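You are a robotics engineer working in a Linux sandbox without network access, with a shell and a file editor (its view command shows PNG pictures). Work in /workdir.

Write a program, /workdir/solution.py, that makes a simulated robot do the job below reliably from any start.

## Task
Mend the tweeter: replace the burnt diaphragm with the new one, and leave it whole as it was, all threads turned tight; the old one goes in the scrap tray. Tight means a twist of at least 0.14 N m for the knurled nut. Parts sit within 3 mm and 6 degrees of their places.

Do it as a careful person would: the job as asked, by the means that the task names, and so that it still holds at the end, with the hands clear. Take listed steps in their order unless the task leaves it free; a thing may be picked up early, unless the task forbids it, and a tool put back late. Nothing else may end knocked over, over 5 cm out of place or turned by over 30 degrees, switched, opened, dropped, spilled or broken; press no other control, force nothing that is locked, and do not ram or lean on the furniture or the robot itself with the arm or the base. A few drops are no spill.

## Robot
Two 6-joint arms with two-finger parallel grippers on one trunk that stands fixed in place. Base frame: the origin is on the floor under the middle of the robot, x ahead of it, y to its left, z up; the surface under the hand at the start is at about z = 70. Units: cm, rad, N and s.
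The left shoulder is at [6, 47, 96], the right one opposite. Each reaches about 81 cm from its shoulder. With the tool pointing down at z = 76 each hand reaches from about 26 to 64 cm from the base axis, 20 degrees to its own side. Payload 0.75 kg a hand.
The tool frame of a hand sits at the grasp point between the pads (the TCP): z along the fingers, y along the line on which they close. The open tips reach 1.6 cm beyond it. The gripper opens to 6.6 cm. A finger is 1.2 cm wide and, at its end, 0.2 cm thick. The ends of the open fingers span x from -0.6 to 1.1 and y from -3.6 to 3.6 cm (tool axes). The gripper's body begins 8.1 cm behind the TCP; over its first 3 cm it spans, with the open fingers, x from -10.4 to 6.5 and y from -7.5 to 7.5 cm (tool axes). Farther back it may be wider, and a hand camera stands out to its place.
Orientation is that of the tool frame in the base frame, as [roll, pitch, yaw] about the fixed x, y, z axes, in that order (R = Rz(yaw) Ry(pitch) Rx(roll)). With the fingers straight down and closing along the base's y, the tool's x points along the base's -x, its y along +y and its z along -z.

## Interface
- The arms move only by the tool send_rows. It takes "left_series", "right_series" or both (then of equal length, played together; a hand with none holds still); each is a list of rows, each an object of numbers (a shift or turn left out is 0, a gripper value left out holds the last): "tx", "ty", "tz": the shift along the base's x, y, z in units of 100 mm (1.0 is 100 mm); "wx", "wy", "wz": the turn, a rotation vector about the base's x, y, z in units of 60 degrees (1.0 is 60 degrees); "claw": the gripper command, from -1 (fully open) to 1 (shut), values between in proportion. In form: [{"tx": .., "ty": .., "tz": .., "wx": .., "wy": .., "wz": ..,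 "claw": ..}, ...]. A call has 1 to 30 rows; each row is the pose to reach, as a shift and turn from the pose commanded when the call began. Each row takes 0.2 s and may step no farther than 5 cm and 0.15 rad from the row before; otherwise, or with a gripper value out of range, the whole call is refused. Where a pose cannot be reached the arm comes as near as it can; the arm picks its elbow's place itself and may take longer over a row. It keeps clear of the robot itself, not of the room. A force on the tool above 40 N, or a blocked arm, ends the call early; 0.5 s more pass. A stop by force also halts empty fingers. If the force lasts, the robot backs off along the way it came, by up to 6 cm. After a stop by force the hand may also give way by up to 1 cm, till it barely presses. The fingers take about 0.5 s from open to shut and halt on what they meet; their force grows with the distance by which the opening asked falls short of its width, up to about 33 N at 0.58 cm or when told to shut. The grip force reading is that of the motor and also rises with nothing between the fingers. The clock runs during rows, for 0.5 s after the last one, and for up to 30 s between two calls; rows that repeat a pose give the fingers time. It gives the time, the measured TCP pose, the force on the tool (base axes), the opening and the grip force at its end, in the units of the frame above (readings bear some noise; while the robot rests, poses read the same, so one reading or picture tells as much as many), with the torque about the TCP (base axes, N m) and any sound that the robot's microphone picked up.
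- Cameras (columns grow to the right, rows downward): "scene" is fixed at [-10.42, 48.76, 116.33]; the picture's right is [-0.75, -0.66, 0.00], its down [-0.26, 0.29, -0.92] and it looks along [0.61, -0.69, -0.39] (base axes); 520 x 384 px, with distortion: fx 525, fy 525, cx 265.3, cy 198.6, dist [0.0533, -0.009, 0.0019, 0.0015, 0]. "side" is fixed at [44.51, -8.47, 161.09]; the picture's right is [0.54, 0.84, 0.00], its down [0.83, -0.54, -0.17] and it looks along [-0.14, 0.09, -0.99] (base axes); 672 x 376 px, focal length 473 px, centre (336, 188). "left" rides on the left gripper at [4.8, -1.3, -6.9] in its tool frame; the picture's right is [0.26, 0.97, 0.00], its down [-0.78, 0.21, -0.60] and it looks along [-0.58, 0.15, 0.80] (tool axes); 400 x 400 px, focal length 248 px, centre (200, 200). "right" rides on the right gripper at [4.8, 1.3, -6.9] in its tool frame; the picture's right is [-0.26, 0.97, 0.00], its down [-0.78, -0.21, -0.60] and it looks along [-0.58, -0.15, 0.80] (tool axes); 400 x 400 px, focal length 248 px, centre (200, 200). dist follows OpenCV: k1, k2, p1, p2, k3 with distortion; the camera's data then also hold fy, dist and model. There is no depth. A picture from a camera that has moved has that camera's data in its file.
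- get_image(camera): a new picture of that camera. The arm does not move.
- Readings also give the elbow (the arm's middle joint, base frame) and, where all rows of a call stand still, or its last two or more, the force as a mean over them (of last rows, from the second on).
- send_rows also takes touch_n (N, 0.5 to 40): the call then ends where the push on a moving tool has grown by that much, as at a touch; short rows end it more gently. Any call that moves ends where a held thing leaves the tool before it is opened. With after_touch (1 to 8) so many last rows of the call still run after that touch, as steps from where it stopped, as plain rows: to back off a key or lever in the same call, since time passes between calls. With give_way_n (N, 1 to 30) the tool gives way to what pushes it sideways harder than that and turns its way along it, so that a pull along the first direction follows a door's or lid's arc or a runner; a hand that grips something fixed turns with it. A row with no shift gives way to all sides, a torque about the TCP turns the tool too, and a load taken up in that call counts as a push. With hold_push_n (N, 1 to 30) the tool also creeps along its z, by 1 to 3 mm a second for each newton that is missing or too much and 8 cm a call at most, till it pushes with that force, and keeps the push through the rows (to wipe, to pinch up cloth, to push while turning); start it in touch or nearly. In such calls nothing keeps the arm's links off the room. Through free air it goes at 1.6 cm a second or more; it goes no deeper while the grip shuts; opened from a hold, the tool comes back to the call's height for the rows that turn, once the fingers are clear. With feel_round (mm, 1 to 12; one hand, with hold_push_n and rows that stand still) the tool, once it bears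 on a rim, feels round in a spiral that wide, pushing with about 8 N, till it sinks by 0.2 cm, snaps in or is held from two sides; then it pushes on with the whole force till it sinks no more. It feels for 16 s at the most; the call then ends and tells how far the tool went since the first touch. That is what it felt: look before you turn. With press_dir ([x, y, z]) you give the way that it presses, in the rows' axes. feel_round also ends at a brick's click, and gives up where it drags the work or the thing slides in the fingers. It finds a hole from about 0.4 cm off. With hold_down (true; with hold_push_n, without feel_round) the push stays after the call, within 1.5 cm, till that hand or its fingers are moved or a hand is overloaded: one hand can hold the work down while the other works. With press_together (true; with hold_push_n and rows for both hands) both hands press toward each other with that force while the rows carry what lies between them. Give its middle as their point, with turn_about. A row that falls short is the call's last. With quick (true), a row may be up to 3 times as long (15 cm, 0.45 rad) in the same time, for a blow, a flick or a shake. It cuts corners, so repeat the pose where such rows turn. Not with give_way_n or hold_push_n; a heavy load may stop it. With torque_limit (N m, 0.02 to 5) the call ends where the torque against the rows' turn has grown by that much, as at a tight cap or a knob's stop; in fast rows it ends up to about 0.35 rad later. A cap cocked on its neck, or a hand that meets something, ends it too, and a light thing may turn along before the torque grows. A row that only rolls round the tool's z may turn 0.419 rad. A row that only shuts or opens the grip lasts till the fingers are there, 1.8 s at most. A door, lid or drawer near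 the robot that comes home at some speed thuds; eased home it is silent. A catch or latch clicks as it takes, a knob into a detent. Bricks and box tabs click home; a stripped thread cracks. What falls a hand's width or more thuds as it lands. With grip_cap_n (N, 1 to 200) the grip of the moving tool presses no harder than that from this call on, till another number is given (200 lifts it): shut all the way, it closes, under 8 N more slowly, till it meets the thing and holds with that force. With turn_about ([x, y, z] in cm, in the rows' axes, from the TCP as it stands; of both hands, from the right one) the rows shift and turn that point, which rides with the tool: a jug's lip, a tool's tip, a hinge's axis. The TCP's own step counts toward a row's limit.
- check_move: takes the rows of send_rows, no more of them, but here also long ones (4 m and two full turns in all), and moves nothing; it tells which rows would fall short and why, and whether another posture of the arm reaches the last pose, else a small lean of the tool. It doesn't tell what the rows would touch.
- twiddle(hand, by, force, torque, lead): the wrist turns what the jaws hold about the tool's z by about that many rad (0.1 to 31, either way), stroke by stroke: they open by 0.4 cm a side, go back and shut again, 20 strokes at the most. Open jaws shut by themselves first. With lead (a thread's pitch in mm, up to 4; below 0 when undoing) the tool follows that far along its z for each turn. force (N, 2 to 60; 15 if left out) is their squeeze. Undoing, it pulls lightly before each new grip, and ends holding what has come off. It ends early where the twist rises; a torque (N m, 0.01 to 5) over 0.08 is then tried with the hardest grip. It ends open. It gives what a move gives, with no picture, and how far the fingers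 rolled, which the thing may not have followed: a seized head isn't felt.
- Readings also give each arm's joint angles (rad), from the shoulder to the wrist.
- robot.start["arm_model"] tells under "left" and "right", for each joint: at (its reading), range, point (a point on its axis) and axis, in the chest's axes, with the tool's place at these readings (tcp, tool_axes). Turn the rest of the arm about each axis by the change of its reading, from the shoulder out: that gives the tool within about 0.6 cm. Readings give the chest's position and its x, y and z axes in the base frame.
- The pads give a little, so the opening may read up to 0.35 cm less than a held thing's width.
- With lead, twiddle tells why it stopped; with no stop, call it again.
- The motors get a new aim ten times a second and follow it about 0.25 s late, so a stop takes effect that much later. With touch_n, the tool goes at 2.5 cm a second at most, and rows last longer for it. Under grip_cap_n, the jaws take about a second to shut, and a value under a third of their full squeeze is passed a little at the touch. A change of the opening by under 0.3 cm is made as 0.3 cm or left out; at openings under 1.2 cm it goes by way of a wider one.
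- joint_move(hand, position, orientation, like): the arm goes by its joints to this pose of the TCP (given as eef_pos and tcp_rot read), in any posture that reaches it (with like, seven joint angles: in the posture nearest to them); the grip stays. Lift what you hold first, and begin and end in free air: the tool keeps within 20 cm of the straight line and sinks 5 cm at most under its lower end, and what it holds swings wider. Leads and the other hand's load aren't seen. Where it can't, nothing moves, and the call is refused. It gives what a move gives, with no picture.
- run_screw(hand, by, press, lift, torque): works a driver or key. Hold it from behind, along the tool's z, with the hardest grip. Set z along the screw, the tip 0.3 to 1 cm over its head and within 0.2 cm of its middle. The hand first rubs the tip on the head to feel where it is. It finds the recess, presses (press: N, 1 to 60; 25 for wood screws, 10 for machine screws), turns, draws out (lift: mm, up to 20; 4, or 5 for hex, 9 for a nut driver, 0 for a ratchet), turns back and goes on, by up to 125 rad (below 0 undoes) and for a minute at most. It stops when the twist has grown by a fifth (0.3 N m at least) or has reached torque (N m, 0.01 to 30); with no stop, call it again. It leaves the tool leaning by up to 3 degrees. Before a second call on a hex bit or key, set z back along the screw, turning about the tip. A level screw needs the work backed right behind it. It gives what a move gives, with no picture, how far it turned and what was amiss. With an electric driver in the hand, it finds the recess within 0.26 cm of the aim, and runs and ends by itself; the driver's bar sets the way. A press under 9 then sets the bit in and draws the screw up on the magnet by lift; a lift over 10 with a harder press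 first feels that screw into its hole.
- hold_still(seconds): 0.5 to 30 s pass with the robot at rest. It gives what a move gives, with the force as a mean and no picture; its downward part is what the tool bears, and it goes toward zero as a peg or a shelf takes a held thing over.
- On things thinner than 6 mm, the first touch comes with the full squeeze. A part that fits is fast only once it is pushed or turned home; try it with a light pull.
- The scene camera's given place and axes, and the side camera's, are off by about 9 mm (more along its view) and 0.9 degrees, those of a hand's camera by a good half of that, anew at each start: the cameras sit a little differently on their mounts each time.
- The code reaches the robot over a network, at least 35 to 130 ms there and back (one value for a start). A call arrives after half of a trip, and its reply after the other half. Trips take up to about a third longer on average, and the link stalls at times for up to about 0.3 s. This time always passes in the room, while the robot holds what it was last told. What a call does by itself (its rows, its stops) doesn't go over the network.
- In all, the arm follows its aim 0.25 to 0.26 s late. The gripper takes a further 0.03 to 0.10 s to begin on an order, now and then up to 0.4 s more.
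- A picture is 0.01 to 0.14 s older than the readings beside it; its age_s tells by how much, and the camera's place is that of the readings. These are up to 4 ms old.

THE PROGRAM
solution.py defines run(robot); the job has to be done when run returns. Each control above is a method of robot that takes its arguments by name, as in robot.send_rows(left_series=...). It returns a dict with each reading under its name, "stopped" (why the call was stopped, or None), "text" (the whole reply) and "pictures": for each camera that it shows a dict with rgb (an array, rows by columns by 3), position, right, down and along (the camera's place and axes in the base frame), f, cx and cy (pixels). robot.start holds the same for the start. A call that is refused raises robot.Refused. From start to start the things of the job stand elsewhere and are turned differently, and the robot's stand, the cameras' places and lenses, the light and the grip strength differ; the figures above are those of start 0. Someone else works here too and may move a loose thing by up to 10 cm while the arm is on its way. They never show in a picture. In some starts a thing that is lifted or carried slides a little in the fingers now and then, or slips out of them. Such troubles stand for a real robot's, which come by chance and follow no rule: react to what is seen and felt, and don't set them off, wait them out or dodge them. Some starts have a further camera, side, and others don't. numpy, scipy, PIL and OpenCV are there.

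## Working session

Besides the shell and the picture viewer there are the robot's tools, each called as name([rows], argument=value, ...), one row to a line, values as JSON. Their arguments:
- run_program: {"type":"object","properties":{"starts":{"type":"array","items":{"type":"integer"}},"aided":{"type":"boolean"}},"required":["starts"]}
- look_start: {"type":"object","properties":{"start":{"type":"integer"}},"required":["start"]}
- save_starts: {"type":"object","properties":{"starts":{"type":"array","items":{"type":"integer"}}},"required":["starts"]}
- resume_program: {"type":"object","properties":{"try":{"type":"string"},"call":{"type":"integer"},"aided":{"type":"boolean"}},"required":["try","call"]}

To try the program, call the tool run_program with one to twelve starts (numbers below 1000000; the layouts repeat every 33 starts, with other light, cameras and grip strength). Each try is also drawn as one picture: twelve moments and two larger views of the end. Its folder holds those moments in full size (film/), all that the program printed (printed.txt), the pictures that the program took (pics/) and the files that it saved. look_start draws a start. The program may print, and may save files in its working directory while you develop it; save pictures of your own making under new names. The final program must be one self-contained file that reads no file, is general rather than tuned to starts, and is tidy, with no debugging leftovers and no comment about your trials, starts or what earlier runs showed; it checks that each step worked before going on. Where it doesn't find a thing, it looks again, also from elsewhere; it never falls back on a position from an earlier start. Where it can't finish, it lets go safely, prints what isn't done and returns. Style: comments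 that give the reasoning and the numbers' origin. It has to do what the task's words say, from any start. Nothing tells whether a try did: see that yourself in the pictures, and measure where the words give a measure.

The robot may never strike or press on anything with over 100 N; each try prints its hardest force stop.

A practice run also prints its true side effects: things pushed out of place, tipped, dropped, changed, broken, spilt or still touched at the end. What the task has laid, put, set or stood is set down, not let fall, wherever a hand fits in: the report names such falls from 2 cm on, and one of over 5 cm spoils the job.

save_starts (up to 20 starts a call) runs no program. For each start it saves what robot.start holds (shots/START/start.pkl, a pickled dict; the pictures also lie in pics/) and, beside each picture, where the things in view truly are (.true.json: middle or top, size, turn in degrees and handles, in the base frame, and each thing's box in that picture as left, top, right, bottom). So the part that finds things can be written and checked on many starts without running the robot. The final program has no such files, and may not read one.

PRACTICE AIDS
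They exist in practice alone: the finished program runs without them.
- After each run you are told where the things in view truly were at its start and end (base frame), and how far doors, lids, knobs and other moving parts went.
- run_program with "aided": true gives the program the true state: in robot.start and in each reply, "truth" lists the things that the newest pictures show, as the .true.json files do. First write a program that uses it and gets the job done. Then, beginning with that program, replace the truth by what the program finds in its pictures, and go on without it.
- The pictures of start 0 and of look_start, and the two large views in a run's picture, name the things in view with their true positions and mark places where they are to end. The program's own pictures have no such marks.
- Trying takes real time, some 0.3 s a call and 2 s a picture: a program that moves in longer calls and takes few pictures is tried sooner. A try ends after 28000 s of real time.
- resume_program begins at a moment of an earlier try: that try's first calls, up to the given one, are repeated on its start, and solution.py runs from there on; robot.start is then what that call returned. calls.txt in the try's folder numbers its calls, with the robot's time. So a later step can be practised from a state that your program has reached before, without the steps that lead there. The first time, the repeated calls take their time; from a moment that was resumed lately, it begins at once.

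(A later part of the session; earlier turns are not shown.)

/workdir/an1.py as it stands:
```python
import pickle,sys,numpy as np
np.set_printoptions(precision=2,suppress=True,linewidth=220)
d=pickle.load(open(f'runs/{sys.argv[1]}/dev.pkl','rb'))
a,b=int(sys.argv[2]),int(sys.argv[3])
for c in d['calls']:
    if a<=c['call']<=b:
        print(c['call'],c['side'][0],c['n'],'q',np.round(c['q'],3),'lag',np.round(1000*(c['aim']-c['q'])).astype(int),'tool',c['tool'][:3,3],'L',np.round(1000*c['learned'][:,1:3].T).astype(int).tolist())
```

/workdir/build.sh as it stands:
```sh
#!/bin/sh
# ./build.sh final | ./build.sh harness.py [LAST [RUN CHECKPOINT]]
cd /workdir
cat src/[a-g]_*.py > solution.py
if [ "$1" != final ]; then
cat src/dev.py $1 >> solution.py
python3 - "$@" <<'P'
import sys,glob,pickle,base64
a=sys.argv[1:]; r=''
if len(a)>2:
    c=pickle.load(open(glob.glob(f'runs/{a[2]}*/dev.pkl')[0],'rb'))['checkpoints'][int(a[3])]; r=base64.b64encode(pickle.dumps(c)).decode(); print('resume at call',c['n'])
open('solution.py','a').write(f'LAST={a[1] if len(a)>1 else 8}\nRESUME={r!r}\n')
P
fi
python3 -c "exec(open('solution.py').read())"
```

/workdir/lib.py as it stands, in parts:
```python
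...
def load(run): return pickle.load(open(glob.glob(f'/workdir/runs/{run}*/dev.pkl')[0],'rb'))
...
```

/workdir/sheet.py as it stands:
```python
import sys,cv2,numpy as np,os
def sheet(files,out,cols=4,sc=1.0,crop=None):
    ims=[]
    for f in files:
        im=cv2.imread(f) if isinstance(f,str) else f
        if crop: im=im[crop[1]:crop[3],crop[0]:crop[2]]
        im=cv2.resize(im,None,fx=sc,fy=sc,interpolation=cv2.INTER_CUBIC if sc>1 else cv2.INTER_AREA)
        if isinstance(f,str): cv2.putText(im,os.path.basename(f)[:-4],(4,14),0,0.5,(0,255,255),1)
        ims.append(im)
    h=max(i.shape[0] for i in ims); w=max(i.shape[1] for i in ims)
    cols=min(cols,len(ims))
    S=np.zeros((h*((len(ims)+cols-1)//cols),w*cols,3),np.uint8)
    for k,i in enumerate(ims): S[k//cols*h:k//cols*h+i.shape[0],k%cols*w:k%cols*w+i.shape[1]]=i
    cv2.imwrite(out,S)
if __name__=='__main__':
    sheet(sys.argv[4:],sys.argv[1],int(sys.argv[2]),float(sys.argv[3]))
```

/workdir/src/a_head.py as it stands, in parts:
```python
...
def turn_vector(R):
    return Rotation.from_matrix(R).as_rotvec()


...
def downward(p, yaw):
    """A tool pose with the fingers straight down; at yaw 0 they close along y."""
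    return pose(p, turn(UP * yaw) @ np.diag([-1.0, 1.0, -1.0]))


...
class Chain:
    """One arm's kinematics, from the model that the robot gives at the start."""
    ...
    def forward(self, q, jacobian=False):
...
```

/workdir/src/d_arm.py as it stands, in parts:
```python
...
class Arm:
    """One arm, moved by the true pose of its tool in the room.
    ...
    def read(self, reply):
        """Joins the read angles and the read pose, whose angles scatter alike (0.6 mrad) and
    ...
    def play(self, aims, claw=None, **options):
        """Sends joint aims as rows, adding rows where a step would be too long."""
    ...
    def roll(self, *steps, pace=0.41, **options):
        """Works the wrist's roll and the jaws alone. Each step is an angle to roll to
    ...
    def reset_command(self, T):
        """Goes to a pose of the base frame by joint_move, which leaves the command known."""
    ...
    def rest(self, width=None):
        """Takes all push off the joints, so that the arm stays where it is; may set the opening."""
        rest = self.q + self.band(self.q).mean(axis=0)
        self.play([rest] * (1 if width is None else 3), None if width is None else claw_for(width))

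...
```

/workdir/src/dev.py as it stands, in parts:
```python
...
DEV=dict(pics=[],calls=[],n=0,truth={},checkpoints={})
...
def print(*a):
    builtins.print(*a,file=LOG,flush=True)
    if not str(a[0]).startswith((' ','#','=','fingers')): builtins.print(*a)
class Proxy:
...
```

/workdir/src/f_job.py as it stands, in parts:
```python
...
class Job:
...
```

View /workdir/runs/023_start10/film.png

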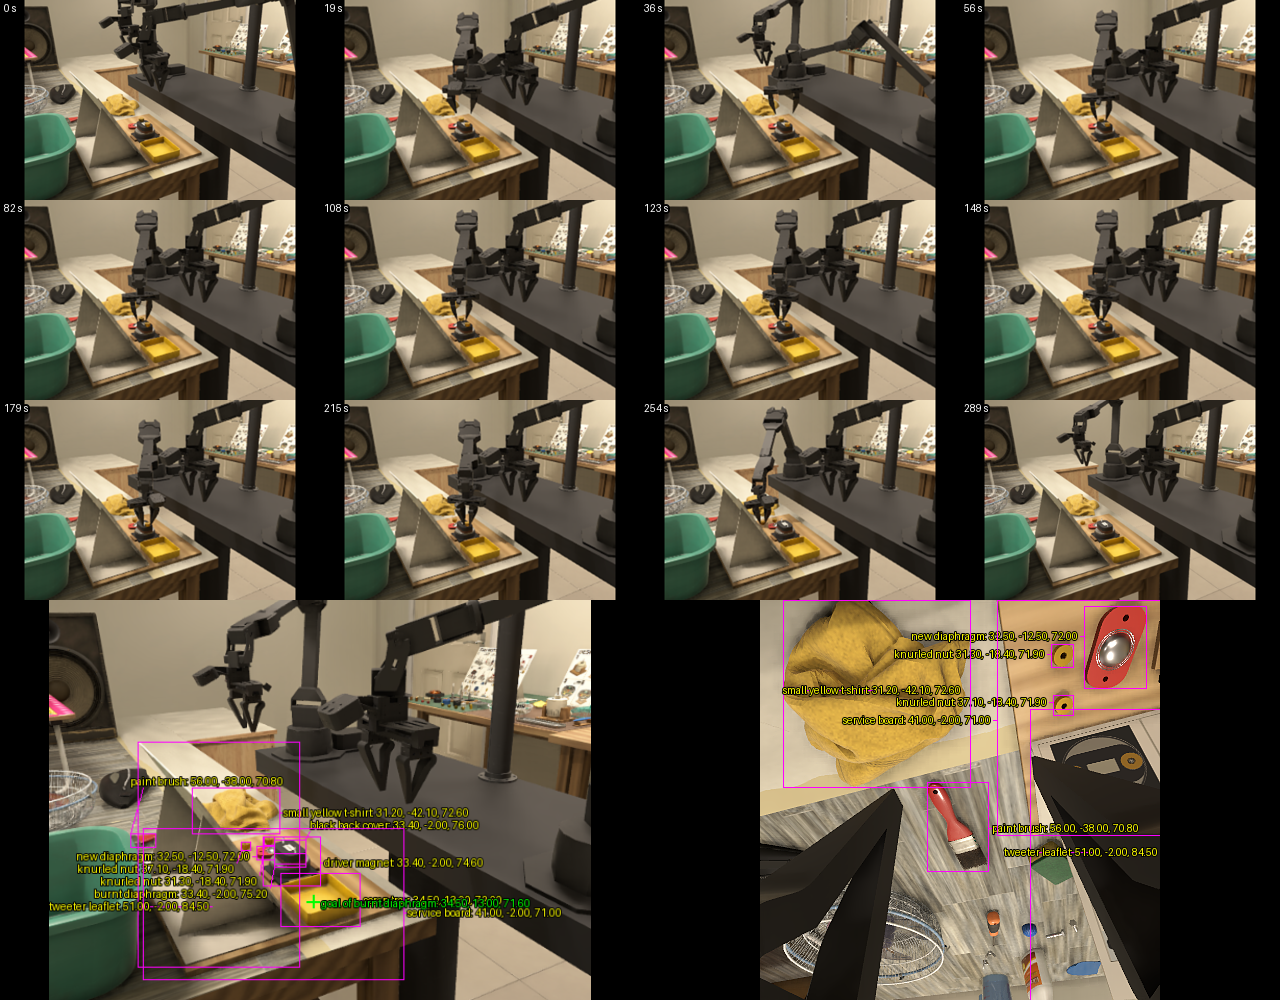

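```bash
cd /workdir && cat plantest.py; grep -n "settle False" runs/023_start{8,19,31}/log.txt | cut -c1-140; python3 an1.py 023_start31 92 150 | cut -c1-150
```

```text
import pickle,json,glob,sys,time,numpy as np
for f in ('a_head','b_shapes','c_vision','d_arm','e_room'): exec(open(f'src/{f}.py').read())
np.set_printoptions(precision=1,suppress=True,linewidth=200)
class R: pass
for s in map(int,sys.argv[1:]):
    r=R(); r.start=pickle.load(open(f'shots/{s}/start.pkl','rb')); T={}
    for f in glob.glob(f'shots/{s}/pics/*.true.json'): T.update({t['name']:t for t in json.load(open(f))['things']})
    c=np.array(T['driver magnet']['centre']);c[2]=71.2
    arms=[Arm(r,'right'),Arm(r,'left')]
    for a in arms: a.state[6:9]=-c
    room=Room()
    for th,n in ((room.tray,'scrap tray'),(room.new,'new diaphragm')):
        th.rest=flat(*(np.array(T[n]['centre'])-c)[:2],0,np.radians(T[n]['yaw']+90))
    t0=time.time(); out=[]
    try:
      for th,pl in [(n,ASIDE) for n in room.nuts]+[(room.cover,ASIDE),(room.burnt,IN_TRAY),(room.new,STUDS),(room.cover,STUDS)]+[(n,STUDS) for n in room.nuts]:
        for k in range(4):
            arm,g,tg,at=room.plan(arms,th,pl)
            sl=min(arm.slack(th.pose@g),arm.slack(tg@g)); lean=np.degrees(np.pi-tilt_of(g))
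            out.append(f"{th.name[:3]}:{arm.side[0]}"+(f"({tg[0,3]:.0f},{tg[1,3]:.0f},{np.degrees(yaw_of(tg)):.0f})" if at==ASIDE else '')+f"s{sl:.1f}"+(f"L{lean:.0f}" if lean>1 else ''))
            th.lies(tg,at)
            if at==pl: break
    except Trouble as e: out.append('TROUBLE '+str(e))
    print(s,c[:2],' '.join(out),f'{time.time()-t0:.0f}s')
runs/023_start8/log.txt:87:   #124 t=212.5 settle False calls 8 miss mm [-1.  -0.3 -0.4] deg [0.1 0.1 0. ]
runs/023_start8/log.txt:304:   #402 t=625.9 settle False calls 8 miss mm [-0.3  0.1 -3.1] deg [-0.2 -0.1  0.2]
runs/023_start8/log.txt:312:   #420 t=656.6 settle False calls 8 miss mm [ 1.  -0.7 -3. ] deg [-1.  -0.5 -0.3]
runs/023_start8/log.txt:313:   #429 t=665.3 settle False calls 8 miss mm [-1.4  3.4 -6.1] deg [-0.2  0.5 -0. ]
runs/023_start8/log.txt:314:   #438 t=674.4 settle False calls 8 miss mm [-0.8  1.1 -0.3] deg [ 0.7 -0.5 -0.2]
runs/023_start8/log.txt:381:   #553 t=799.3 settle False calls 8 miss mm [-1.2  0.6 -0.8] deg [-0.2 -0.6 -0.1]
runs/023_start19/log.txt:46:   #76 t=125.7 settle False calls 8 miss mm [-2.1 -1.9 -7.2] deg [ 0.1 -0.2  0.1]
runs/023_start19/log.txt:171:   #232 t=385.8 settle False calls 10 miss mm [-0.3 -0.1 -0.8] deg [ 0.8 -0.2 -0.4]
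runs/023_start19/log.txt:243:   #309 t=493.0 settle False calls 8 miss mm [0.3 0.6 0.3] deg [-1.   1.8 -0.2]
runs/023_start19/log.txt:259:   #333 t=555.6 settle False calls 8 miss mm [-0.9  1.5  4.5] deg [-0.6  0.2  0. ]
runs/023_start19/log.txt:260:   #342 t=565.0 settle False calls 8 miss mm [ 0.2 -0.4  1.4] deg [ 0.1 -0.1  0.2]
runs/023_start19/log.txt:262:   #357 t=580.9 settle False calls 8 miss mm [3.2 3.2 4.6] deg [-0.1  0.1 -0. ]
runs/023_start31/log.txt:86:   #131 t=215.9 settle False calls 8 miss mm [ -2.6   3.6 -12.2] deg [0.  0.6 0.4]
runs/023_start31/log.txt:87:   #140 t=225.0 settle False calls 8 miss mm [-1.8  0.3 -3.1] deg [-0.9  0.3  0. ]
runs/023_start31/log.txt:88:   #149 t=234.5 settle False calls 8 miss mm [-0.4 -0.1  1.3] deg [ 0.2 -0.1  0. ]
runs/023_start31/log.txt:246:   #344 t=510.9 settle False calls 8 miss mm [-0.5 -1.2 -1.9] deg [0.  0.1 0.1]
runs/023_start31/log.txt:300:   #442 t=641.1 settle False calls 8 miss mm [ 0.5  0.4 -0.8] deg [-0.6  0.6  0.1]
runs/023_start31/log.txt:308:   #459 t=669.3 settle False calls 8 miss mm [-1.9  1.8 -2.8] deg [0.3 0.2 0.2]
runs/023_start31/log.txt:309:   #468 t=678.0 settle False calls 8 miss mm [0.7 0.8 0.4] deg [0.1 0.3 0.1]
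92 l 2 q [ 0.89  1.15  0.57 -0.01  1.43  0.36] lag [ -1 -50 -10   0   3  -1] tool [-0.13  3.04  7.48] L [[2, 2], [-8, 0]]
93 l 2 q [ 0.89  1.13  0.58 -0.01  1.43  0.36] lag [  0 -43 -24   1  12  -1] tool [-0.06  2.95  7.91] L [[4, 2], [-10, -7]]
94 l 2 q [ 0.89  1.13  0.59 -0.01  1.42  0.36] lag [  0  -1 -18   1   9  -1] tool [-0.07  2.95  7.79] L [[9, 4], [-10, -7]]
96 l 1 q [ 0.89  1.13  0.59 -0.01  1.41  0.36] lag [  0 -25 -19   0  12   0] tool [-0.06  2.96  7.6 ] L [[9, 6], [-10, -7]]
104 l 2 q [ 0.89  1.14  0.59 -0.01  1.41 -2.84] lag [  0 -53 -15   0   8   4] tool [-0.    2.87  7.48] L [[9, 6], [-10, -7]]
105 l 2 q [ 0.89  1.14  0.59 -0.01  1.41 -2.84] lag [  0 -52 -13   0   9  -1] tool [0.09 2.73 7.74] L [[7, 5], [-10, -7]]
106 l 2 q [ 0.89  1.14  0.59 -0.01  1.42 -2.84] lag [  0 -28 -13  -2   4   0] tool [-0.07  3.03  7.73] L [[5, 5], [-10, -7]]
107 l 1 q [ 0.89  1.14  0.59 -0.01  1.42 -2.84] lag [  0 -27 -13   2   4  -1] tool [-0.06  3.03  7.75] L [[5, 5], [-10, -7]]
111 l 2 q [ 0.89  1.13  0.59 -0.01  1.42 -2.84] lag [  0 -47 -20  -1   7   4] tool [-0.07  2.96  7.94] L [[5, 5], [-10, -7]]
112 l 1 q [ 0.89  1.13  0.61 -0.01  1.41 -2.84] lag [  1 -24 -29  -1  13   0] tool [-0.18  3.09  7.59] L [[7, 5], [-10, -7]]
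113 l 2 q [ 0.89  1.13  0.61 -0.01  1.41 -2.84] lag [  0 -55 -13   0   2   0] tool [-0.24  3.09  7.62] L [[7, 5], [-10, -7]]
114 l 2 q [ 0.89  1.13  0.59 -0.01  1.42 -2.84] lag [  0 -57   4   0  -8   0] tool [-0.12  2.94  8.15] L [[4, 4], [-10, -7]]
115 l 2 q [ 0.89  1.13  0.6  -0.01  1.42 -2.84] lag [  0  -2 -20   2  10  -1] tool [-0.14  2.96  7.97] L [[2, 3], [-10, -7]]
116 l 2 q [ 0.89  1.13  0.6  -0.02  1.42 -2.84] lag [  0 -29 -13   1   2  -1] tool [-0.05  3.08  7.95] L [[3, 5], [-10, -7]]
117 l 1 q [ 0.89  1.13  0.6  -0.02  1.41 -2.84] lag [  0 -29 -13   2   7  -1] tool [-0.01  3.03  7.95] L [[3, 5], [-10, -7]]
124 l 2 q [ 0.89  1.12  0.6  -0.02  1.42 -2.84] lag [  0 -48 -17   1   8   4] tool [0.06 2.98 8.27] L [[3, 5], [-10, -7]]
125 l 2 q [ 0.89  1.12  0.62 -0.02  1.4  -2.84] lag [  0   2 -36   1  18  -1] tool [-0.1   3.17  7.64] L [[5, 6], [-10, -7]]
126 l 2 q [ 0.89  1.12  0.62 -0.02  1.4  -2.84] lag [  0 -56 -11   1   3  -1] tool [-0.11  3.13  7.76] L [[6, 9], [-10, -7]]
127 l 2 q [ 0.89  1.12  0.61 -0.02  1.41 -2.84] lag [  0 -56  -1   1  -5   0] tool [0.   3.01 8.25] L [[3, 7], [-10, -7]]
128 l 2 q [ 0.89  1.14  0.58 -0.02  1.43 -2.84] lag [  0 -21  16   1 -13   0] tool [-0.02  3.02  7.74] L [[3, 7], [-10, -7]]
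129 l 2 q [ 0.89  1.14  0.55 -0.02  1.45 -2.84] lag [ -1 -62  17   1 -15   0] tool [0.16 2.73 8.57] L [[0, 0], [-10, -7]]
130 l 2 q [ 0.89  1.17  0.51 -0.02  1.46 -2.84] lag [ -1 -26  22   1 -12  -1] tool [0.17 2.64 8.17] L [[-3, -1], [-10, -7]]
131 l 2 q [ 0.9   1.17  0.47 -0.02  1.5  -2.84] lag [  0 -42  28  -1 -16   0] tool [0.24 2.64 9.28] L [[-6, -9], [-10, -7]]
132 l 1 q [ 0.9   1.17  0.45 -0.02  1.51 -2.84] lag [  0 -41  11   0  -7  -1] tool [0.41 2.41 9.94] L [[-6, -9], [-10, -7]]
133 l 4 q [ 0.89  1.14  0.54 -0.01  1.46 -2.84] lag [ -4 -12  11   3  -8  -7] tool [0.03 2.63 8.85] L [[-6, -9], [-10, -7]]
134 l 2 q [ 0.9   1.16  0.52 -0.01  1.46 -2.84] lag [ -1 -16   8   1  -6  -1] tool [0.01 2.66 8.45] L [[-5, -6], [-8, 0]]
135 l 2 q [ 0.9   1.16  0.52 -0.01  1.47 -2.84] lag [ -1 -12  -3   1  -1  -2] tool [0.01 2.65 8.42] L [[-5, -6], [-8, 0]]
136 l 2 q [ 0.89  1.16  0.51 -0.01  1.47 -2.84] lag [ -1 -12  -2   0  -5  -2] tool [-0.02  2.7   8.34] L [[-4, -5], [-8, 0]]
137 l 2 q [ 0.89  1.17  0.5  -0.01  1.48 -2.84] lag [ -1 -13   0   1  -2  -2] tool [0.   2.68 8.29] L [[-4, -4], [-8, 0]]
138 l 2 q [ 0.9   1.17  0.5  -0.01  1.48 -2.84] lag [-1 -9 -8  2  1 -2] tool [-0.01  2.68  8.29] L [[-4, -4], [-8, 0]]
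139 l 2 q [ 0.89  1.18  0.49 -0.01  1.49 -2.84] lag [ -1 -16   5   1  -8  -2] tool [-0.03  2.73  8.13] L [[-3, -2], [-8, 0]]
140 l 2 q [ 0.89  1.18  0.48 -0.03  1.5  -2.84] lag [ -1 -40   6   4  -1  -2] tool [0.17 2.94 8.37] L [[-4, -4], [-8, 0]]
141 l 1 q [ 0.89  1.18  0.46 -0.03  1.51 -2.84] lag [ -1 -37  14  -1 -12  -1] tool [0.26 2.76 8.98] L [[-4, -4], [-8, 0]]
142 l 3 q [ 0.89  1.17  0.53 -0.01  1.46 -2.84] lag [ -2 -37  28   2 -19  -5] tool [-0.08  3.08  7.39] L [[-4, -4], [-8, 0]]
143 l 2 q [ 0.89  1.17  0.48 -0.01  1.49 -2.85] lag [  0 -73  48   1 -30  -1] tool [0.38 2.66 8.83] L [[-4, -4], [-5, 8]]
144 l 3 q [ 0.89  1.15  0.56 -0.01  1.44 -2.85] lag [  2 -23   0  -2   0   1] tool [-0.01  3.19  7.32] L [[-10, -7], [-5, 8]]
145 l 2 q [ 0.89  1.11  0.59 -0.01  1.43 -2.85] lag [  3 -40 -29   1  10   2] tool [0.36 3.12 9.  ] L [[-10, -7], [-7, 2]]
146 l 3 q [ 0.89  1.14  0.55 -0.02  1.45 -2.85] lag [  2  -6 -18   2   7   4] tool [0.21 3.   8.48] L [[-3, -4], [-7, 2]]
147 l 2 q [ 0.89  1.14  0.55 -0.02  1.45 -2.85] lag [ 0 -3 -8  0  5 -1] tool [0.21 2.96 8.39] L [[-2, -1], [-7, 2]]
148 l 2 q [ 0.89  1.14  0.56 -0.02  1.44 -2.85] lag [  0  -3 -17   0   9  -1] tool [0.14 3.06 7.96] L [[0, 3], [-7, 2]]
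149 l 2 q [ 0.89  1.15  0.56 -0.01  1.44 -2.85] lag [  0 -33  -1   4  -4   0] tool [0.04 3.01 7.93] L [[0, 4], [-7, 2]]
150 l 1 q [ 0.89  1.15  0.56 -0.01  1.44 -2.85] lag [  0 -30  -6   1   1  -1] tool [0.05 3.   7.94] L [[0, 4], [-7, 2]]
```

```bash
cd /workdir && cat > an5.py <<'E'
from lib import *
for r in ('023_start31','023_start19','023_start8','023_start28'):
    D=load(r); print(r)
    for k,c in D['checkpoints'].items():
        for s,d in zip(('right','left'),c['arms']):
            ch=Chain(c['start'],s); rep=d['reply']
            q=np.array(rep[s+'_joint angles'])[ch.used]; T=ch.forward(q)
            if T[2,3]>90 and k>0: continue
            R=Rotation.from_euler('xyz',rep[s+'_tcp_rot']).as_matrix()
            print('  ',k,s[0],q,'dp mm',10*(np.array(rep[s+'_eef_pos'])-T[:3,3]),'dr mrad',np.round(1000*turn_vector(R@T[:3,:3].T),1))
m=c['start']['arm_model']['left']
for k in m: print(k,m[k])
E
python3 an5.py
```

```text
023_start31
   0 r [0.79 0.45 1.29 0.   1.42 0.79] dp mm [-0.47 -0.02  0.06] dr mrad [-1.1  0.3  0.6]
   0 l [0.9  0.28 1.25 0.   1.63 0.9 ] dp mm [ 0.11  0.1  -0.12] dr mrad [ 1.2 -1.3  0.8]
   2 r [ 0.77  0.83  1.31  0.01  1.   -0.31] dp mm [ 0.11 -0.48  0.44] dr mrad [-1.3 -0.1  0.2]
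   3 l [ 0.9   0.73  1.55 -0.01  0.9   0.35] dp mm [-0.16 -0.41  0.17] dr mrad [-0.5  0.5  0.1]
   4 r [ 0.86  0.68  1.63  0.    0.81 -0.2 ] dp mm [ 0.41 -0.17 -0.29] dr mrad [ 0.   0.7 -0.4]
   5 l [ 0.74  0.61  1.29 -0.02  1.23  0.74] dp mm [0.26 0.07 0.5 ] dr mrad [ 0.7 -0.3  0.2]
   6 r [0.87 1.02 0.74 0.01 1.36 2.42] dp mm [ 0.11 -0.17  0.19] dr mrad [-0.2  0.  -0.8]
   7 r [0.87 1.02 0.74 0.   1.36 2.43] dp mm [-0.16  0.09  0.38] dr mrad [-1.1 -1.  -0. ]
   8 r [0.84 0.92 0.93 0.   1.29 1.42] dp mm [-0.06  0.1  -0.2 ] dr mrad [-0.5  0.4 -0.8]
   9 l [ 0.9   1.11  0.57 -0.02  1.49  1.81] dp mm [ 0.02 -0.14 -0.31] dr mrad [-0.6  0.9  1.2]
   10 l [ 0.89  1.15  0.51 -0.02  1.49 -0.38] dp mm [0.16 0.09 0.26] dr mrad [ 0.8 -0.6  0.6]
023_start19
   0 r [0.92 0.38 1.13 0.   1.64 0.92] dp mm [ 0.08 -0.24  0.43] dr mrad [ 0.2 -0.3  1.5]
   0 l [0.72 0.19 1.59 0.   1.37 0.72] dp mm [-0.15 -0.24  0.13] dr mrad [-0.9 -0.8 -1.4]
   2 r [ 0.85  0.94  1.1  -0.06  1.09 -0.3 ] dp mm [-0.09  0.32  0.29] dr mrad [ 2.  -1.   0.9]
   3 l [ 0.88  0.75  1.49  0.02  0.96 -0.12] dp mm [-0.1  -0.28  0.2 ] dr mrad [-0.2 -0.5 -1.1]
   4 l [ 0.79  0.58  1.82  0.02  0.79 -0.73] dp mm [-0.39  0.15 -0.04] dr mrad [ 1.8  0.9 -0.9]
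   5 l [0.65 0.52 1.46 0.02 1.2  0.69] dp mm [-0.15 -0.04 -0.01] dr mrad [0.2 0.8 0.3]
   6 r [0.88 1.03 0.73 0.14 1.17 2.27] dp mm [ 0.35 -0.02  0.69] dr mrad [ 2.4  0.1 -1.4]
   7 l [0.84 1.02 0.75 0.02 1.41 2.46] dp mm [ 0.05 -0.16  0.23] dr mrad [-0.4  1.1  0.8]
   8 r [ 0.93  1.1   0.64 -0.06  1.37 -2.45] dp mm [-0.32 -0.06  0.47] dr mrad [ 0.3  0.3 -0.1]
   9 l [ 0.82  0.91  0.95 -0.    1.31  1.84] dp mm [-0.22 -0.29  0.37] dr mrad [ 0.5  0.6 -0.5]
   10 l [ 0.81  0.93  0.92  0.02  1.36 -0.67] dp mm [0.29 0.53 0.45] dr mrad [-0.8 -1.  -0.6]
023_start8
   0 r [0.88 0.13 1.41 0.   1.62 0.87] dp mm [0.28 0.26 0.44] dr mrad [-0.5  0.   0.6]
   0 l [0.92 0.37 1.35 0.   1.44 0.92] dp mm [-0.44  0.33 -0.86] dr mrad [ 1.5  0.9 -1.2]
   2 r [ 0.77  0.83  1.34 -0.04  0.95 -0.2 ] dp mm [-0.11  0.35 -0.16] dr mrad [-0.2  0.3  1.7]
   3 l [ 0.9   0.77  1.46 -0.01  0.98  0.35] dp mm [-0.12  0.8  -0.41] dr mrad [0.7 0.8 0.8]
   4 r [ 0.87  0.69  1.6  -0.04  0.88 -0.1 ] dp mm [0.35 0.34 0.37] dr mrad [-0.4 -0.6  0.2]
   5 l [ 0.73  0.63  1.26 -0.02  1.28  0.71] dp mm [0.29 0.26 0.29] dr mrad [-0.7 -1.4 -0.4]
   6 r [ 0.88  1.04  0.69 -0.04  1.4   2.51] dp mm [ 0.22 -0.27  0.04] dr mrad [ 0.2 -0.8 -1.2]
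   7 r [ 0.88  1.06  0.65 -0.04  1.42  2.52] dp mm [-0.21  0.06 -0.12] dr mrad [-1.3 -0.9  0.3]
   8 r [ 0.85  0.94  0.92 -0.04  1.28 -2.12] dp mm [-0.54  0.73 -0.72] dr mrad [ 0.8 -0.8 -0.5]
   9 l [ 0.88  1.13  0.5  -0.01  1.51  1.73] dp mm [-0.18 -0.16 -0.49] dr mrad [ 0.1 -0.7  0.6]
   10 l [ 0.88  1.12  0.53 -0.03  1.49 -0.96] dp mm [-0.14 -0.13  0.56] dr mrad [ 0.  -1.7  0. ]
023_start28
   0 r [0.92 0.39 1.26 0.   1.51 0.92] dp mm [-0.35  0.23  0.43] dr mrad [0.1 0.8 1.5]
   0 l [0.59 0.36 1.41 0.   1.39 0.59] dp mm [-0.32  0.18 -0.25] dr mrad [ 0.6 -0.1  0.6]
   2 r [ 0.73  0.78  1.42  0.01  0.92 -0.29] dp mm [-0.18 -0.32 -0.39] dr mrad [-1.3  0.8 -0.3]
   3 l [ 0.9   0.74  1.55 -0.03  0.91 -0.19] dp mm [-0.08  0.08  0.62] dr mrad [-1.8  0.7  0.8]
   4 l [ 0.79  0.58  1.85 -0.03  0.78 -0.83] dp mm [0.34 0.09 0.51] dr mrad [-0.8 -1.6  0.2]
   5 l [ 0.67  0.54  1.44 -0.03  1.21  0.62] dp mm [-0.24  0.56 -0.07] dr mrad [-0.2  0.6  1.2]
   6 r [0.85 1.01 0.77 0.2  1.18 2.38] dp mm [-0.25  0.22 -0.12] dr mrad [-1.1  0.9  1.1]
   7 l [ 0.86  1.04  0.7  -0.02  1.44  2.38] dp mm [-0.41  0.07 -0.25] dr mrad [1.4 0.6 0.5]
   8 r [ 0.89  1.13  0.51  0.01  1.49 -2.32] dp mm [-0.04  0.18  0.17] dr mrad [0.4 0.6 1. ]
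   9 l [ 0.83  0.95  0.9  -0.02  1.35  1.68] dp mm [-0.08  0.27  0.03] dr mrad [0.8 0.9 0.3]
   10 l [ 0.83  0.94  0.91 -0.04  1.34 -0.55] dp mm [-0.53 -0.51 -0.21] dr mrad [-0.2 -0.4  0.2]
at [0.59359, 0.35605, 0.00017, 1.40743, -0.00052, 1.3926, 0.59219]
range [[-3.05433, 3.05433], [-1.81514, 1.22173], [0.0, 0.0], [0.03491, 3.10669], [-3.05433, 3.05433], [-1.8326, 2.19911], [-3.05433, 3.05433]]
point [[6.0, 47.0, -4.8], [6.0, 47.0, 0.0], [6.0, 47.0, 0.0], [19.3, 38.03, 26.04], [35.57, 27.05, 22.21], [43.71, 21.56, 20.3], [43.58, 21.65, 9.82]]
axis [[0.0, 0.0, -1.0], [0.5593, 0.829, 0.0], [0.0, 0.0, 0.0], [0.5593, 0.829, 0.0], [-0.8136, 0.5489, 0.1915], [0.5594, 0.8289, 0.0005], [0.0117, -0.0085, 0.9999]]
slides [False, False, False, False, False, False, False]
tcp [43.48, 21.73, 0.32]
tool_axes [[-0.9999, 0.0005, 0.0109], [0.0006, 1.0, 0.0085], [-0.0109, 0.0085, -0.9999]]
```

```bash
cd /workdir && cat > x9.py <<'E'
def run(robot):
    arm=Arm(robot,'left'); out=[]
    arm.reset_command(downward((30,30,97),0))
    q0=np.array([0.89,1.05,0.57,0.0,1.52,0.3])
    arm.reset_command(arm.chain.forward(q0))
    def log(tag):
        r=arm.reply; T,J=arm.chain.forward(arm.q,True)
        tau=J[:3].T@np.array(r['left_wrist_torque'])+J[3:].T@np.array(r['left_wrist_force'])/100
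        builtins.print(tag,'aim',np.round(1000*(arm.aim-q0)[[1,2,4]]).astype(int),'q',np.round(1000*(arm.q-q0)[[1,2,4]]).astype(int),'lag',np.round(1000*(arm.aim-arm.q)[[1,2,4]]).astype(int),'tau',np.round(tau[[1,2,4]],2))
    log('jm')
    for k in range(2): arm.play([q0]*3); log('hold')
    n=np.array([0,-.5,1,0,-.5,0])
    for rows in (1,8):
        for a in (20,40,60,40,20,0,-20,-40,-60,-40,-20,0):
            arm.play([q0+n*a/1000]*rows); log(f'null{rows}')
    e=np.eye(6)
    for a in (-15,-30,-45,-30,-15,0,15,0):
        arm.play([q0+e[1]*a/1000]*2); log('sh')
    for a in (-10,-20,-30,-20,-10,0,10,20,10,0):
        arm.play([q0+e[2]*a/1000]*2); log('el')
    for a in (-2.84,2.84,-2.84):
        arm.roll((a,6.6)); log('roll')
        for k in range(2): arm.rest(); log('rest')
E
./build.sh x9.py
```

```text
(no output)
```

run_program(starts=[31], aided=true)

```text
start 31: the program crashed; ended at 2 s after 1 calls; force stops 0; side effects: none; picture: runs/024_start31/film.png
truly, at the start (base frame, cm): new diaphragm middle [34.5, -0.3, 72.0], turned -87.0 degrees; black back cover middle [43.5, -2.0, 76.0], turned -90.0 degrees; knurled nut middle [43.5, 1.0, 77.5], turned -90.0 degrees; knurled nut middle [43.5, -5.0, 77.5], turned -90.0 degrees; burnt diaphragm middle [43.5, -2.0, 75.2], turned -90.0 degrees; scrap top [44.5, 13.0, 71.6], turned -90.0 degrees; driver magnet middle [43.5, -2.0, 74.6], turned -90.0 degrees; tweeter leaflet middle [61.0, -2.0, 84.5], turned -90.0 degrees; service board middle [51.0, -2.0, 71.0], turned -90.0 degrees; scrap tray middle [44.5, 13.0, 72.6], turned -90.0 degrees; small yellow t-shirt middle [41.2, -42.1, 72.6], its own corners (two of the hem, then the upper outer ends) [[43.0, -42.9, 70.1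], [39.6, -37.1, 70.1], [37.4, -33.4, 70.5], [47.8, -49.4, 70.1]], the middle of its top edge [41.1, -30.6, 70.1], 24% lying open; paint brush middle [66.0, -38.0, 70.8], turned 5.0 degrees
truly, at the end (base frame, cm): new diaphragm middle [34.5, -0.3, 72.0], turned -87.0 degrees; black back cover middle [43.5, -2.0, 76.0], turned -90.0 degrees; knurled nut middle [43.5, 1.0, 77.5], turned -90.0 degrees; knurled nut middle [43.5, -5.0, 77.5], turned -90.0 degrees; burnt diaphragm middle [43.5, -2.0, 75.2], turned -90.0 degrees; scrap top [44.5, 13.0, 71.6], turned -90.0 degrees; driver magnet middle [43.5, -2.0, 74.6], turned -90.0 degrees; tweeter leaflet middle [61.0, -2.0, 84.5], turned -90.0 degrees; service board middle [51.0, -2.0, 71.0], turned -90.0 degrees; scrap tray middle [44.5, 13.0, 72.6], turned -90.0 degrees; small yellow t-shirt middle [41.2, -42.1, 72.6], its own corners (two of the hem, then the upper outer ends) [[43.0, -42.9, 70.1], [39.6, -37.1, 70.1], [37.4, -33.4, 70.5], [47.8, -49.4, 70.1]], the middle of its top edge [41.1, -30.6, 70.1], 24% lying open; paint brush middle [66.0, -38.0, 70.8], turned 5.0 degrees
Traceback (most recent call last):
  File "solution.py", line 1837, in run
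    arm.reset_command(downward((30,30,97),0))
    ~~~~~~~~~~~~~~~~~^^^^^^^^^^^^^^^^^^^^^^^^
  File "solution.py", line 1762, in <lambda>
    old=getattr(cls,name,None); setattr(cls,name,lambda s,*a,**k:f(old,s,*a,**k))
                                                                 ~^^^^^^^^^^^^^^
  File "solution.py", line 1785, in _
    b=s.tool(); r=old(s,*a,**k); print(f'   {hd()} reset moved {(s.tool()-b)[:3,3]}',rd(s)); return r
                                             ~~^^
  File "solution.py", line 1759, in hd
    def hd(): return f"#{DEV['n']} t={DEV['time']}"
                                      ~~~^^^^^^^^
KeyError: 'time'
```

```bash
cd /workdir && sed -i "s/    arm=Arm(robot,'left'); out=\[\]/    robot=Proxy(robot); arm=Arm(robot,'left'); out=[]; DEV['job']=Job(robot)/" x9.py && ./build.sh x9.py
```

```text
(no output)
```

run_program(starts=[31], aided=true)

```text
start 31: the program ran to its end; ended at 74 s after 55 calls; force stops 0; side effects: none; picture: runs/025_start31/film.png
truly, at the start (base frame, cm): new diaphragm middle [34.5, -0.3, 72.0], turned -87.0 degrees; black back cover middle [43.5, -2.0, 76.0], turned -90.0 degrees; knurled nut middle [43.5, 1.0, 77.5], turned -90.0 degrees; knurled nut middle [43.5, -5.0, 77.5], turned -90.0 degrees; burnt diaphragm middle [43.5, -2.0, 75.2], turned -90.0 degrees; scrap top [44.5, 13.0, 71.6], turned -90.0 degrees; driver magnet middle [43.5, -2.0, 74.6], turned -90.0 degrees; tweeter leaflet middle [61.0, -2.0, 84.5], turned -90.0 degrees; service board middle [51.0, -2.0, 71.0], turned -90.0 degrees; scrap tray middle [44.5, 13.0, 72.6], turned -90.0 degrees; small yellow t-shirt middle [41.2, -42.1, 72.6], its own corners (two of the hem, then the upper outer ends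) [[43.0, -42.9, 70.1], [39.6, -37.1, 70.1], [37.4, -33.4, 70.5], [47.8, -49.4, 70.1]], the middle of its top edge [41.1, -30.6, 70.1], 24% lying open; paint brush middle [66.0, -38.0, 70.8], turned 5.0 degrees
truly, at the end (base frame, cm): new diaphragm middle [34.5, -0.3, 72.0], turned -87.0 degrees; black back cover middle [43.5, -2.0, 76.0], turned -90.0 degrees; knurled nut middle [43.5, 1.0, 77.5], turned -90.0 degrees; knurled nut middle [43.5, -5.0, 77.5], turned -90.0 degrees; burnt diaphragm middle [43.5, -2.0, 75.2], turned -90.0 degrees; scrap top [44.5, 13.0, 71.6], turned -90.0 degrees; driver magnet middle [43.5, -2.0, 74.6], turned -90.0 degrees; service board middle [51.0, -2.0, 71.0], turned -90.0 degrees; scrap tray middle [44.5, 13.0, 72.6], turned -90.0 degrees; tweeter leaflet middle [61.0, -2.0, 84.5], turned -90.0 degrees; small yellow t-shirt middle [41.2, -42.1, 72.6], its own corners (two of the hem, then the upper outer ends) [[43.0, -42.9, 70.1], [39.6, -37.1, 70.1], [37.4, -33.4, 70.5], [47.8, -49.4, 70.1]], the middle of its top edge [41.1, -30.6, 70.1], 24% lying open; paint brush middle [66.0, -38.0, 70.8], turned 5.0 degrees
-7] tau [2.13 2.67 1.99]
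null8 aim [ 10 -20  10] q [ 32 -11  12] lag [-22  -9  -2] tau [2.23 3.07 2.46]
null8 aim [ 20 -40  20] q [ 34 -29  21] lag [-14 -11  -1] tau [1.68 2.92 2.69]
null8 aim [ 30 -60  30] q [ 35 -42  28] lag [ -5 -18   2] tau [1.92 3.3  3.06]
null8 aim [ 20 -40  20] q [ 36 -44  29] lag [-16   4  -9] tau [2.01 3.18 2.88]
null8 aim [ 10 -20  10] q [ 36 -29  19] lag [-26   9  -9] tau [-2.01 -2.11 -1.38]
null8 aim [0 0 0] q [ 35 -13  11] lag [-35  13 -11] tau [-1.65 -2.1  -1.58]
sh aim [-15   0   0] q [34 -4  6] lag [-49   4  -6] tau [-1.67 -3.15 -2.94]
sh aim [-30   0   0] q [ 10  30 -16] lag [-40 -30  16] tau [-1.86 -3.8  -3.52]
sh aim [-45   0   0] q [ 6 23 -7] lag [-51 -23   7] tau [2.2  1.2  0.04]
sh aim [-30   0   0] q [  4  25 -12] lag [-34 -25  12] tau [-1.68 -2.76 -2.35]
sh aim [-15   0   0] q [  4  30 -19] lag [-19 -30  19] tau [-1.97 -2.8  -2.21]
sh aim [0 0 0] q [12  4  5] lag [-12  -4  -5] tau [1.69 3.28 3.06]
sh aim [15  0  0] q [24  8  1] lag [-9 -8 -1] tau [2.18 3.67 3.23]
sh aim [0 0 0] q [27 16 -9] lag [-27 -16   9] tau [-1.84 -2.71 -2.21]
el aim [  0 -10   0] q [27  3  0] lag [-27 -13   0] tau [0.56 0.78 0.69]
el aim [  0 -20   0] q [27 -4 -1] lag [-27 -16   1] tau [2.4  2.82 2.09]
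el aim [  0 -30   0] q [ 27  -5 -12] lag [-27 -25  12] tau [-1.5  -2.3  -1.93]
el aim [  0 -20   0] q [27 -6 -5] lag [-27 -14   5] tau [2.28 2.67 1.92]
el aim [  0 -10   0] q [26 -6 -1] lag [-26  -4   1] tau [0.9  1.07 0.74]
el aim [0 0 0] q [26  5 -5] lag [-26  -5   5] tau [-1.16 -2.34 -2.25]
el aim [ 0 10  0] q [26 22 -4] lag [-26 -12   4] tau [1.45 2.03 1.57]
el aim [ 0 20  0] q [25 20  4] lag [-25   0  -4] tau [-0.87 -1.43 -1.22]
el aim [ 0 10  0] q [26 18  6] lag [-26  -8  -6] tau [0.86 1.2  0.98]
el aim [0 0 0] q [26  2  8] lag [-26  -2  -8] tau [-0.27 -0.13  0.06]
roll aim [0 0 0] q [26  8 -1] lag [-26  -8   1] tau [1.83 2.56 2.05]
rest aim [-6  4 -2] q [25 11 -3] lag [-31  -7   1] tau [-1.47 -2.61 -2.32]
rest aim [-7  7 -4] q [25 11 -3] lag [-32  -4  -1] tau [-1.63 -2.6  -2.21]
roll aim [-7  7 -4] q [ 25  26 -11] lag [-32 -19   6] tau [2.59 2.62 1.58]
rest aim [ -7  22 -12] q [25 25 -9] lag [-32  -3  -2] tau [2.39 2.52 1.57]
rest aim [ -7  21 -10] q [24 25 -9] lag [-31  -4  -2] tau [2.25 2.66 1.86]
roll aim [ -7  21 -10] q [ 23  36 -18] lag [-30 -15   7] tau [-1.22 -2.63 -2.45]
rest aim [ -9  32 -19] q [ 23  36 -18] lag [-32  -4  -1] tau [-1.07 -1.99 -1.78]
rest aim [ -9  32 -19] q [ 23  36 -17] lag [-32  -4  -1] tau [-1.36 -2.09 -1.71]
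```

```bash
cd /workdir && head -24 runs/025_start31/printed.txt
```

```text
jm aim [0 0 0] q [12  5  6] lag [-12  -4  -6] tau [2.3  3.94 3.53]
hold aim [0 0 0] q [13  3  6] lag [-13  -3  -6] tau [2.   3.21 2.78]
hold aim [0 0 0] q [13  2  6] lag [-13  -2  -6] tau [1.98 3.03 2.56]
null1 aim [-10  20 -10] q [13  2  4] lag [-23  18 -14] tau [-1.41 -1.62 -1.11]
null1 aim [-20  40 -20] q [13 20 -6] lag [-33  20 -14] tau [-1.38 -2.13 -1.75]
null1 aim [-30  60 -30] q [ 12  51 -19] lag [-42   9 -11] tau [-1.99 -3.09 -2.5 ]
null1 aim [-20  40 -20] q [ 12  44 -15] lag [-32  -4  -5] tau [1.95 2.69 2.04]
null1 aim [-10  20 -10] q [12 30 -9] lag [-22 -10  -1] tau [1.48 2.6  2.23]
null1 aim [0 0 0] q [16  1  4] lag [-16  -1  -4] tau [1.94 3.47 3.15]
null1 aim [ 10 -20  10] q [ 27 -23  19] lag [-17   3  -9] tau [1.91 3.59 3.4 ]
null1 aim [ 20 -40  20] q [ 37 -45  28] lag [-17   5  -8] tau [1.72 2.61 2.31]
null1 aim [ 30 -60  30] q [ 42 -55  34] lag [-12  -5  -4] tau [2.45 3.8  3.43]
null1 aim [ 20 -40  20] q [ 44 -60  37] lag [-24  20 -17] tau [2.52 3.5  2.98]
null1 aim [ 10 -20  10] q [ 44 -59  36] lag [-34  39 -26] tau [-1.01 -0.95 -0.55]
null1 aim [0 0 0] q [ 43 -32  23] lag [-43  32 -23] tau [-1.81 -2.52 -2.08]
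null8 aim [-10  20 -10] q [ 42 -11  11] lag [-52  31 -21] tau [-1.51 -2.65 -2.41]
null8 aim [-20  40 -20] q [40 16 -3] lag [-60  24 -17] tau [-0.76 -2.78 -3.01]
null8 aim [-30  60 -30] q [ 33  45 -16] lag [-63  15 -14] tau [-1.35 -3.44 -3.35]
null8 aim [-20  40 -20] q [32 32 -9] lag [-52   8 -11] tau [ 1.36  0.59 -0.14]
null8 aim [-10  20 -10] q [32 15 -2] lag [-42   5  -8] tau [2.73 2.64 1.53]
null8 aim [0 0 0] q [32 -3  7] lag [-32   3  -7] tau [2.13 2.67 1.99]
null8 aim [ 10 -20  10] q [ 32 -11  12] lag [-22  -9  -2] tau [2.23 3.07 2.46]
null8 aim [ 20 -40  20] q [ 34 -29  21] lag [-14 -11  -1] tau [1.68 2.92 2.69]
null8 aim [ 30 -60  30] q [ 35 -42  28] lag [ -5 -18   2] tau [1.92 3.3  3.06]
```

```bash
cd /workdir && cat > x9.py <<'E'
def run(robot):
    robot=Proxy(robot); arm=Arm(robot,'left'); out=[]; DEV['job']=Job(robot)
    arm.reset_command(downward((30,30,97),0))
    q0=np.array([0.89,1.05,0.57,0.0,1.52,0.3])
    def jm(q):
        like=np.zeros(7); like[arm.chain.used]=q; T=arm.chain.forward(q)
        arm.read(robot.joint_move(hand='left',position=T[:3,3].tolist(),like=like.tolist(),orientation=Rotation.from_matrix(T[:3,:3]).as_euler('xyz').tolist())); arm.command=T; arm.aim=q.copy()
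    jm(q0)
    def log(tag):
        builtins.print(tag,arm.reply['time'],'aim',np.round(1000*(arm.aim-q0)[[1,2,4]]).astype(int),'q',np.round(1000*(arm.q-q0)[[1,2,4]]).astype(int),'lag',np.round(1000*(arm.aim-arm.q)[[1,2,4]]).astype(int))
    log('jm'); builtins.print(arm.reply['text'][:300])
    n=np.array([0,-.5,1,0,-.5,0])
    for a in (20,40,20,0,-20,-40,-20,0):
        jm(q0+n*a/1000); log('null')
    e=np.eye(6)
    for a in (-15,-30,-45,-55,-45,-30,-15,0,15,0):
        jm(q0+e[1]*a/1000); log('sh')
    for a in (-10,-20,-30,-20,-10,0,10,20,10,0):
        jm(q0+e[2]*a/1000); log('el')
    for a in (4,8,12,8,4,0,-4,-8,-12,0):
        jm(q0+e[4]*a/1000); log('wr')
    for k in range(2): arm.play([q0]*3); log('hold')
    for a in (-2.84,2.84,-2.84,2.84):
        arm.roll((a,6.6)); log('roll')
E
./build.sh x9.py
```

```text
(no output)
```

run_program(starts=[31], aided=true)

```text
start 31: the program ran to its end; ended at 49 s after 46 calls; force stops 0; side effects: none; picture: runs/026_start31/film.png
truly, at the start (base frame, cm): new diaphragm middle [34.5, -0.3, 72.0], turned -87.0 degrees; black back cover middle [43.5, -2.0, 76.0], turned -90.0 degrees; knurled nut middle [43.5, 1.0, 77.5], turned -90.0 degrees; knurled nut middle [43.5, -5.0, 77.5], turned -90.0 degrees; burnt diaphragm middle [43.5, -2.0, 75.2], turned -90.0 degrees; scrap top [44.5, 13.0, 71.6], turned -90.0 degrees; driver magnet middle [43.5, -2.0, 74.6], turned -90.0 degrees; tweeter leaflet middle [61.0, -2.0, 84.5], turned -90.0 degrees; service board middle [51.0, -2.0, 71.0], turned -90.0 degrees; scrap tray middle [44.5, 13.0, 72.6], turned -90.0 degrees; small yellow t-shirt middle [41.2, -42.1, 72.6], its own corners (two of the hem, then the upper outer ends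) [[43.0, -42.9, 70.1], [39.6, -37.1, 70.1], [37.4, -33.4, 70.5], [47.8, -49.4, 70.1]], the middle of its top edge [41.1, -30.6, 70.1], 24% lying open; paint brush middle [66.0, -38.0, 70.8], turned 5.0 degrees
truly, at the end (base frame, cm): new diaphragm middle [34.5, -0.3, 72.0], turned -87.0 degrees; black back cover middle [43.5, -2.0, 76.0], turned -90.0 degrees; knurled nut middle [43.5, 1.0, 77.5], turned -90.0 degrees; knurled nut middle [43.5, -5.0, 77.5], turned -90.0 degrees; burnt diaphragm middle [43.5, -2.0, 75.2], turned -90.0 degrees; scrap top [44.5, 13.0, 71.6], turned -90.0 degrees; driver magnet middle [43.5, -2.0, 74.6], turned -90.0 degrees; service board middle [51.0, -2.0, 71.0], turned -90.0 degrees; scrap tray middle [44.5, 13.0, 72.6], turned -90.0 degrees; tweeter leaflet middle [61.0, -2.0, 84.5], turned -90.0 degrees; small yellow t-shirt middle [41.2, -42.1, 72.6], its own corners (two of the hem, then the upper outer ends) [[43.0, -42.9, 70.1], [39.6, -37.1, 70.1], [37.4, -33.4, 70.5], [47.8, -49.4, 70.1]], the middle of its top edge [41.1, -30.6, 70.1], 24% lying open; paint brush middle [66.0, -38.0, 70.8], turned 5.0 degrees
0.0, 0.588, -0.002, 1.515, 0.305]
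left_elbow: [24.31, 24.5, 105.6]
null 4.9 aim [-10  20 -10] q [  4  32 -17] lag [-14 -12   7]
null 5.7 aim [-20  40 -20] q [  4  44 -24] lag [-24  -4   4]
null 6.5 aim [-10  20 -10] q [  4  44 -24] lag [-14 -24  14]
null 7.2 aim [0 0 0] q [  5  28 -14] lag [ -5 -28  14]
null 8.0 aim [ 10 -20  10] q [ 7 15 -8] lag [  3 -35  18]
null 8.8 aim [ 20 -40  20] q [17 -8  5] lag [  3 -32  15]
null 9.6 aim [ 10 -20  10] q [18 -9  4] lag [ -8 -11   6]
null 10.4 aim [0 0 0] q [17 12 -7] lag [-17 -12   7]
sh 11.2 aim [-15   0   0] q [18  8 -3] lag [-33  -8   3]
sh 12.0 aim [-30   0   0] q [18  4  4] lag [-48  -4  -4]
sh 12.7 aim [-45   0   0] q [16  2  5] lag [-61  -2  -5]
sh 13.5 aim [-55   0   0] q [-6 11 -5] lag [-49 -11   5]
sh 14.3 aim [-45   0   0] q [-7 11 -2] lag [-38 -11   2]
sh 15.1 aim [-30   0   0] q [ -7  18 -11] lag [-23 -18  11]
sh 15.9 aim [-15   0   0] q [-7 14 -7] lag [ -8 -14   7]
sh 16.6 aim [0 0 0] q [ 4 15 -4] lag [ -4 -15   4]
sh 17.4 aim [15  0  0] q [16 15 -5] lag [ -1 -15   5]
sh 18.2 aim [0 0 0] q [22  2  5] lag [-22  -2  -5]
el 19.0 aim [  0 -10   0] q [22 -5  4] lag [-22  -5  -4]
el 19.8 aim [  0 -20   0] q [ 22 -15   5] lag [-22  -5  -5]
el 20.6 aim [  0 -30   0] q [ 23 -32  10] lag [-23   2 -10]
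el 21.4 aim [  0 -20   0] q [ 23 -15  -2] lag [-23  -5   2]
el 22.2 aim [  0 -10   0] q [ 22   8 -10] lag [-22 -18  10]
el 22.9 aim [0 0 0] q [21  1 -1] lag [-21  -1   1]
el 23.7 aim [ 0 10  0] q [22 13 -3] lag [-22  -3   3]
el 24.5 aim [ 0 20  0] q [21 22 -2] lag [-21  -2   2]
el 25.3 aim [ 0 10  0] q [21 23 -7] lag [-21 -13   7]
el 26.0 aim [0 0 0] q [22  8  0] lag [-22  -8   0]
wr 27.0 aim [0 0 4] q [22  8  0] lag [-22  -8   4]
wr 27.8 aim [0 0 8] q [22  8  5] lag [-22  -8   3]
wr 28.5 aim [ 0  0 12] q [22  8  7] lag [-22  -8   5]
wr 29.3 aim [0 0 8] q [22  9  7] lag [-22  -9   1]
wr 30.1 aim [0 0 4] q [22  3 11] lag [-22  -3  -7]
wr 30.8 aim [0 0 0] q [22  6  0] lag [-22  -6   0]
wr 31.6 aim [ 0  0 -4] q [23 -1  5] lag [-23   1  -9]
wr 32.4 aim [ 0  0 -8] q [23 -2  5] lag [-23   2 -13]
wr 33.1 aim [  0   0 -12] q [ 22   6 -13] lag [-22  -6   1]
wr 33.9 aim [0 0 0] q [22  1  7] lag [-22  -1  -7]
hold 35.1 aim [0 0 0] q [23 -1  9] lag [-23   1  -9]
hold 36.2 aim [0 0 0] q [23 -3  9] lag [-23   3  -9]
roll 38.4 aim [0 0 0] q [ 23  18 -10] lag [-23 -18  10]
roll 42.1 aim [0 0 0] q [23  8 -5] lag [-23  -8   5]
roll 45.7 aim [0 0 0] q [23  2  0] lag [-23  -2   0]
roll 49.2 aim [0 0 0] q [27  8 -9] lag [-27  -8   9]
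```

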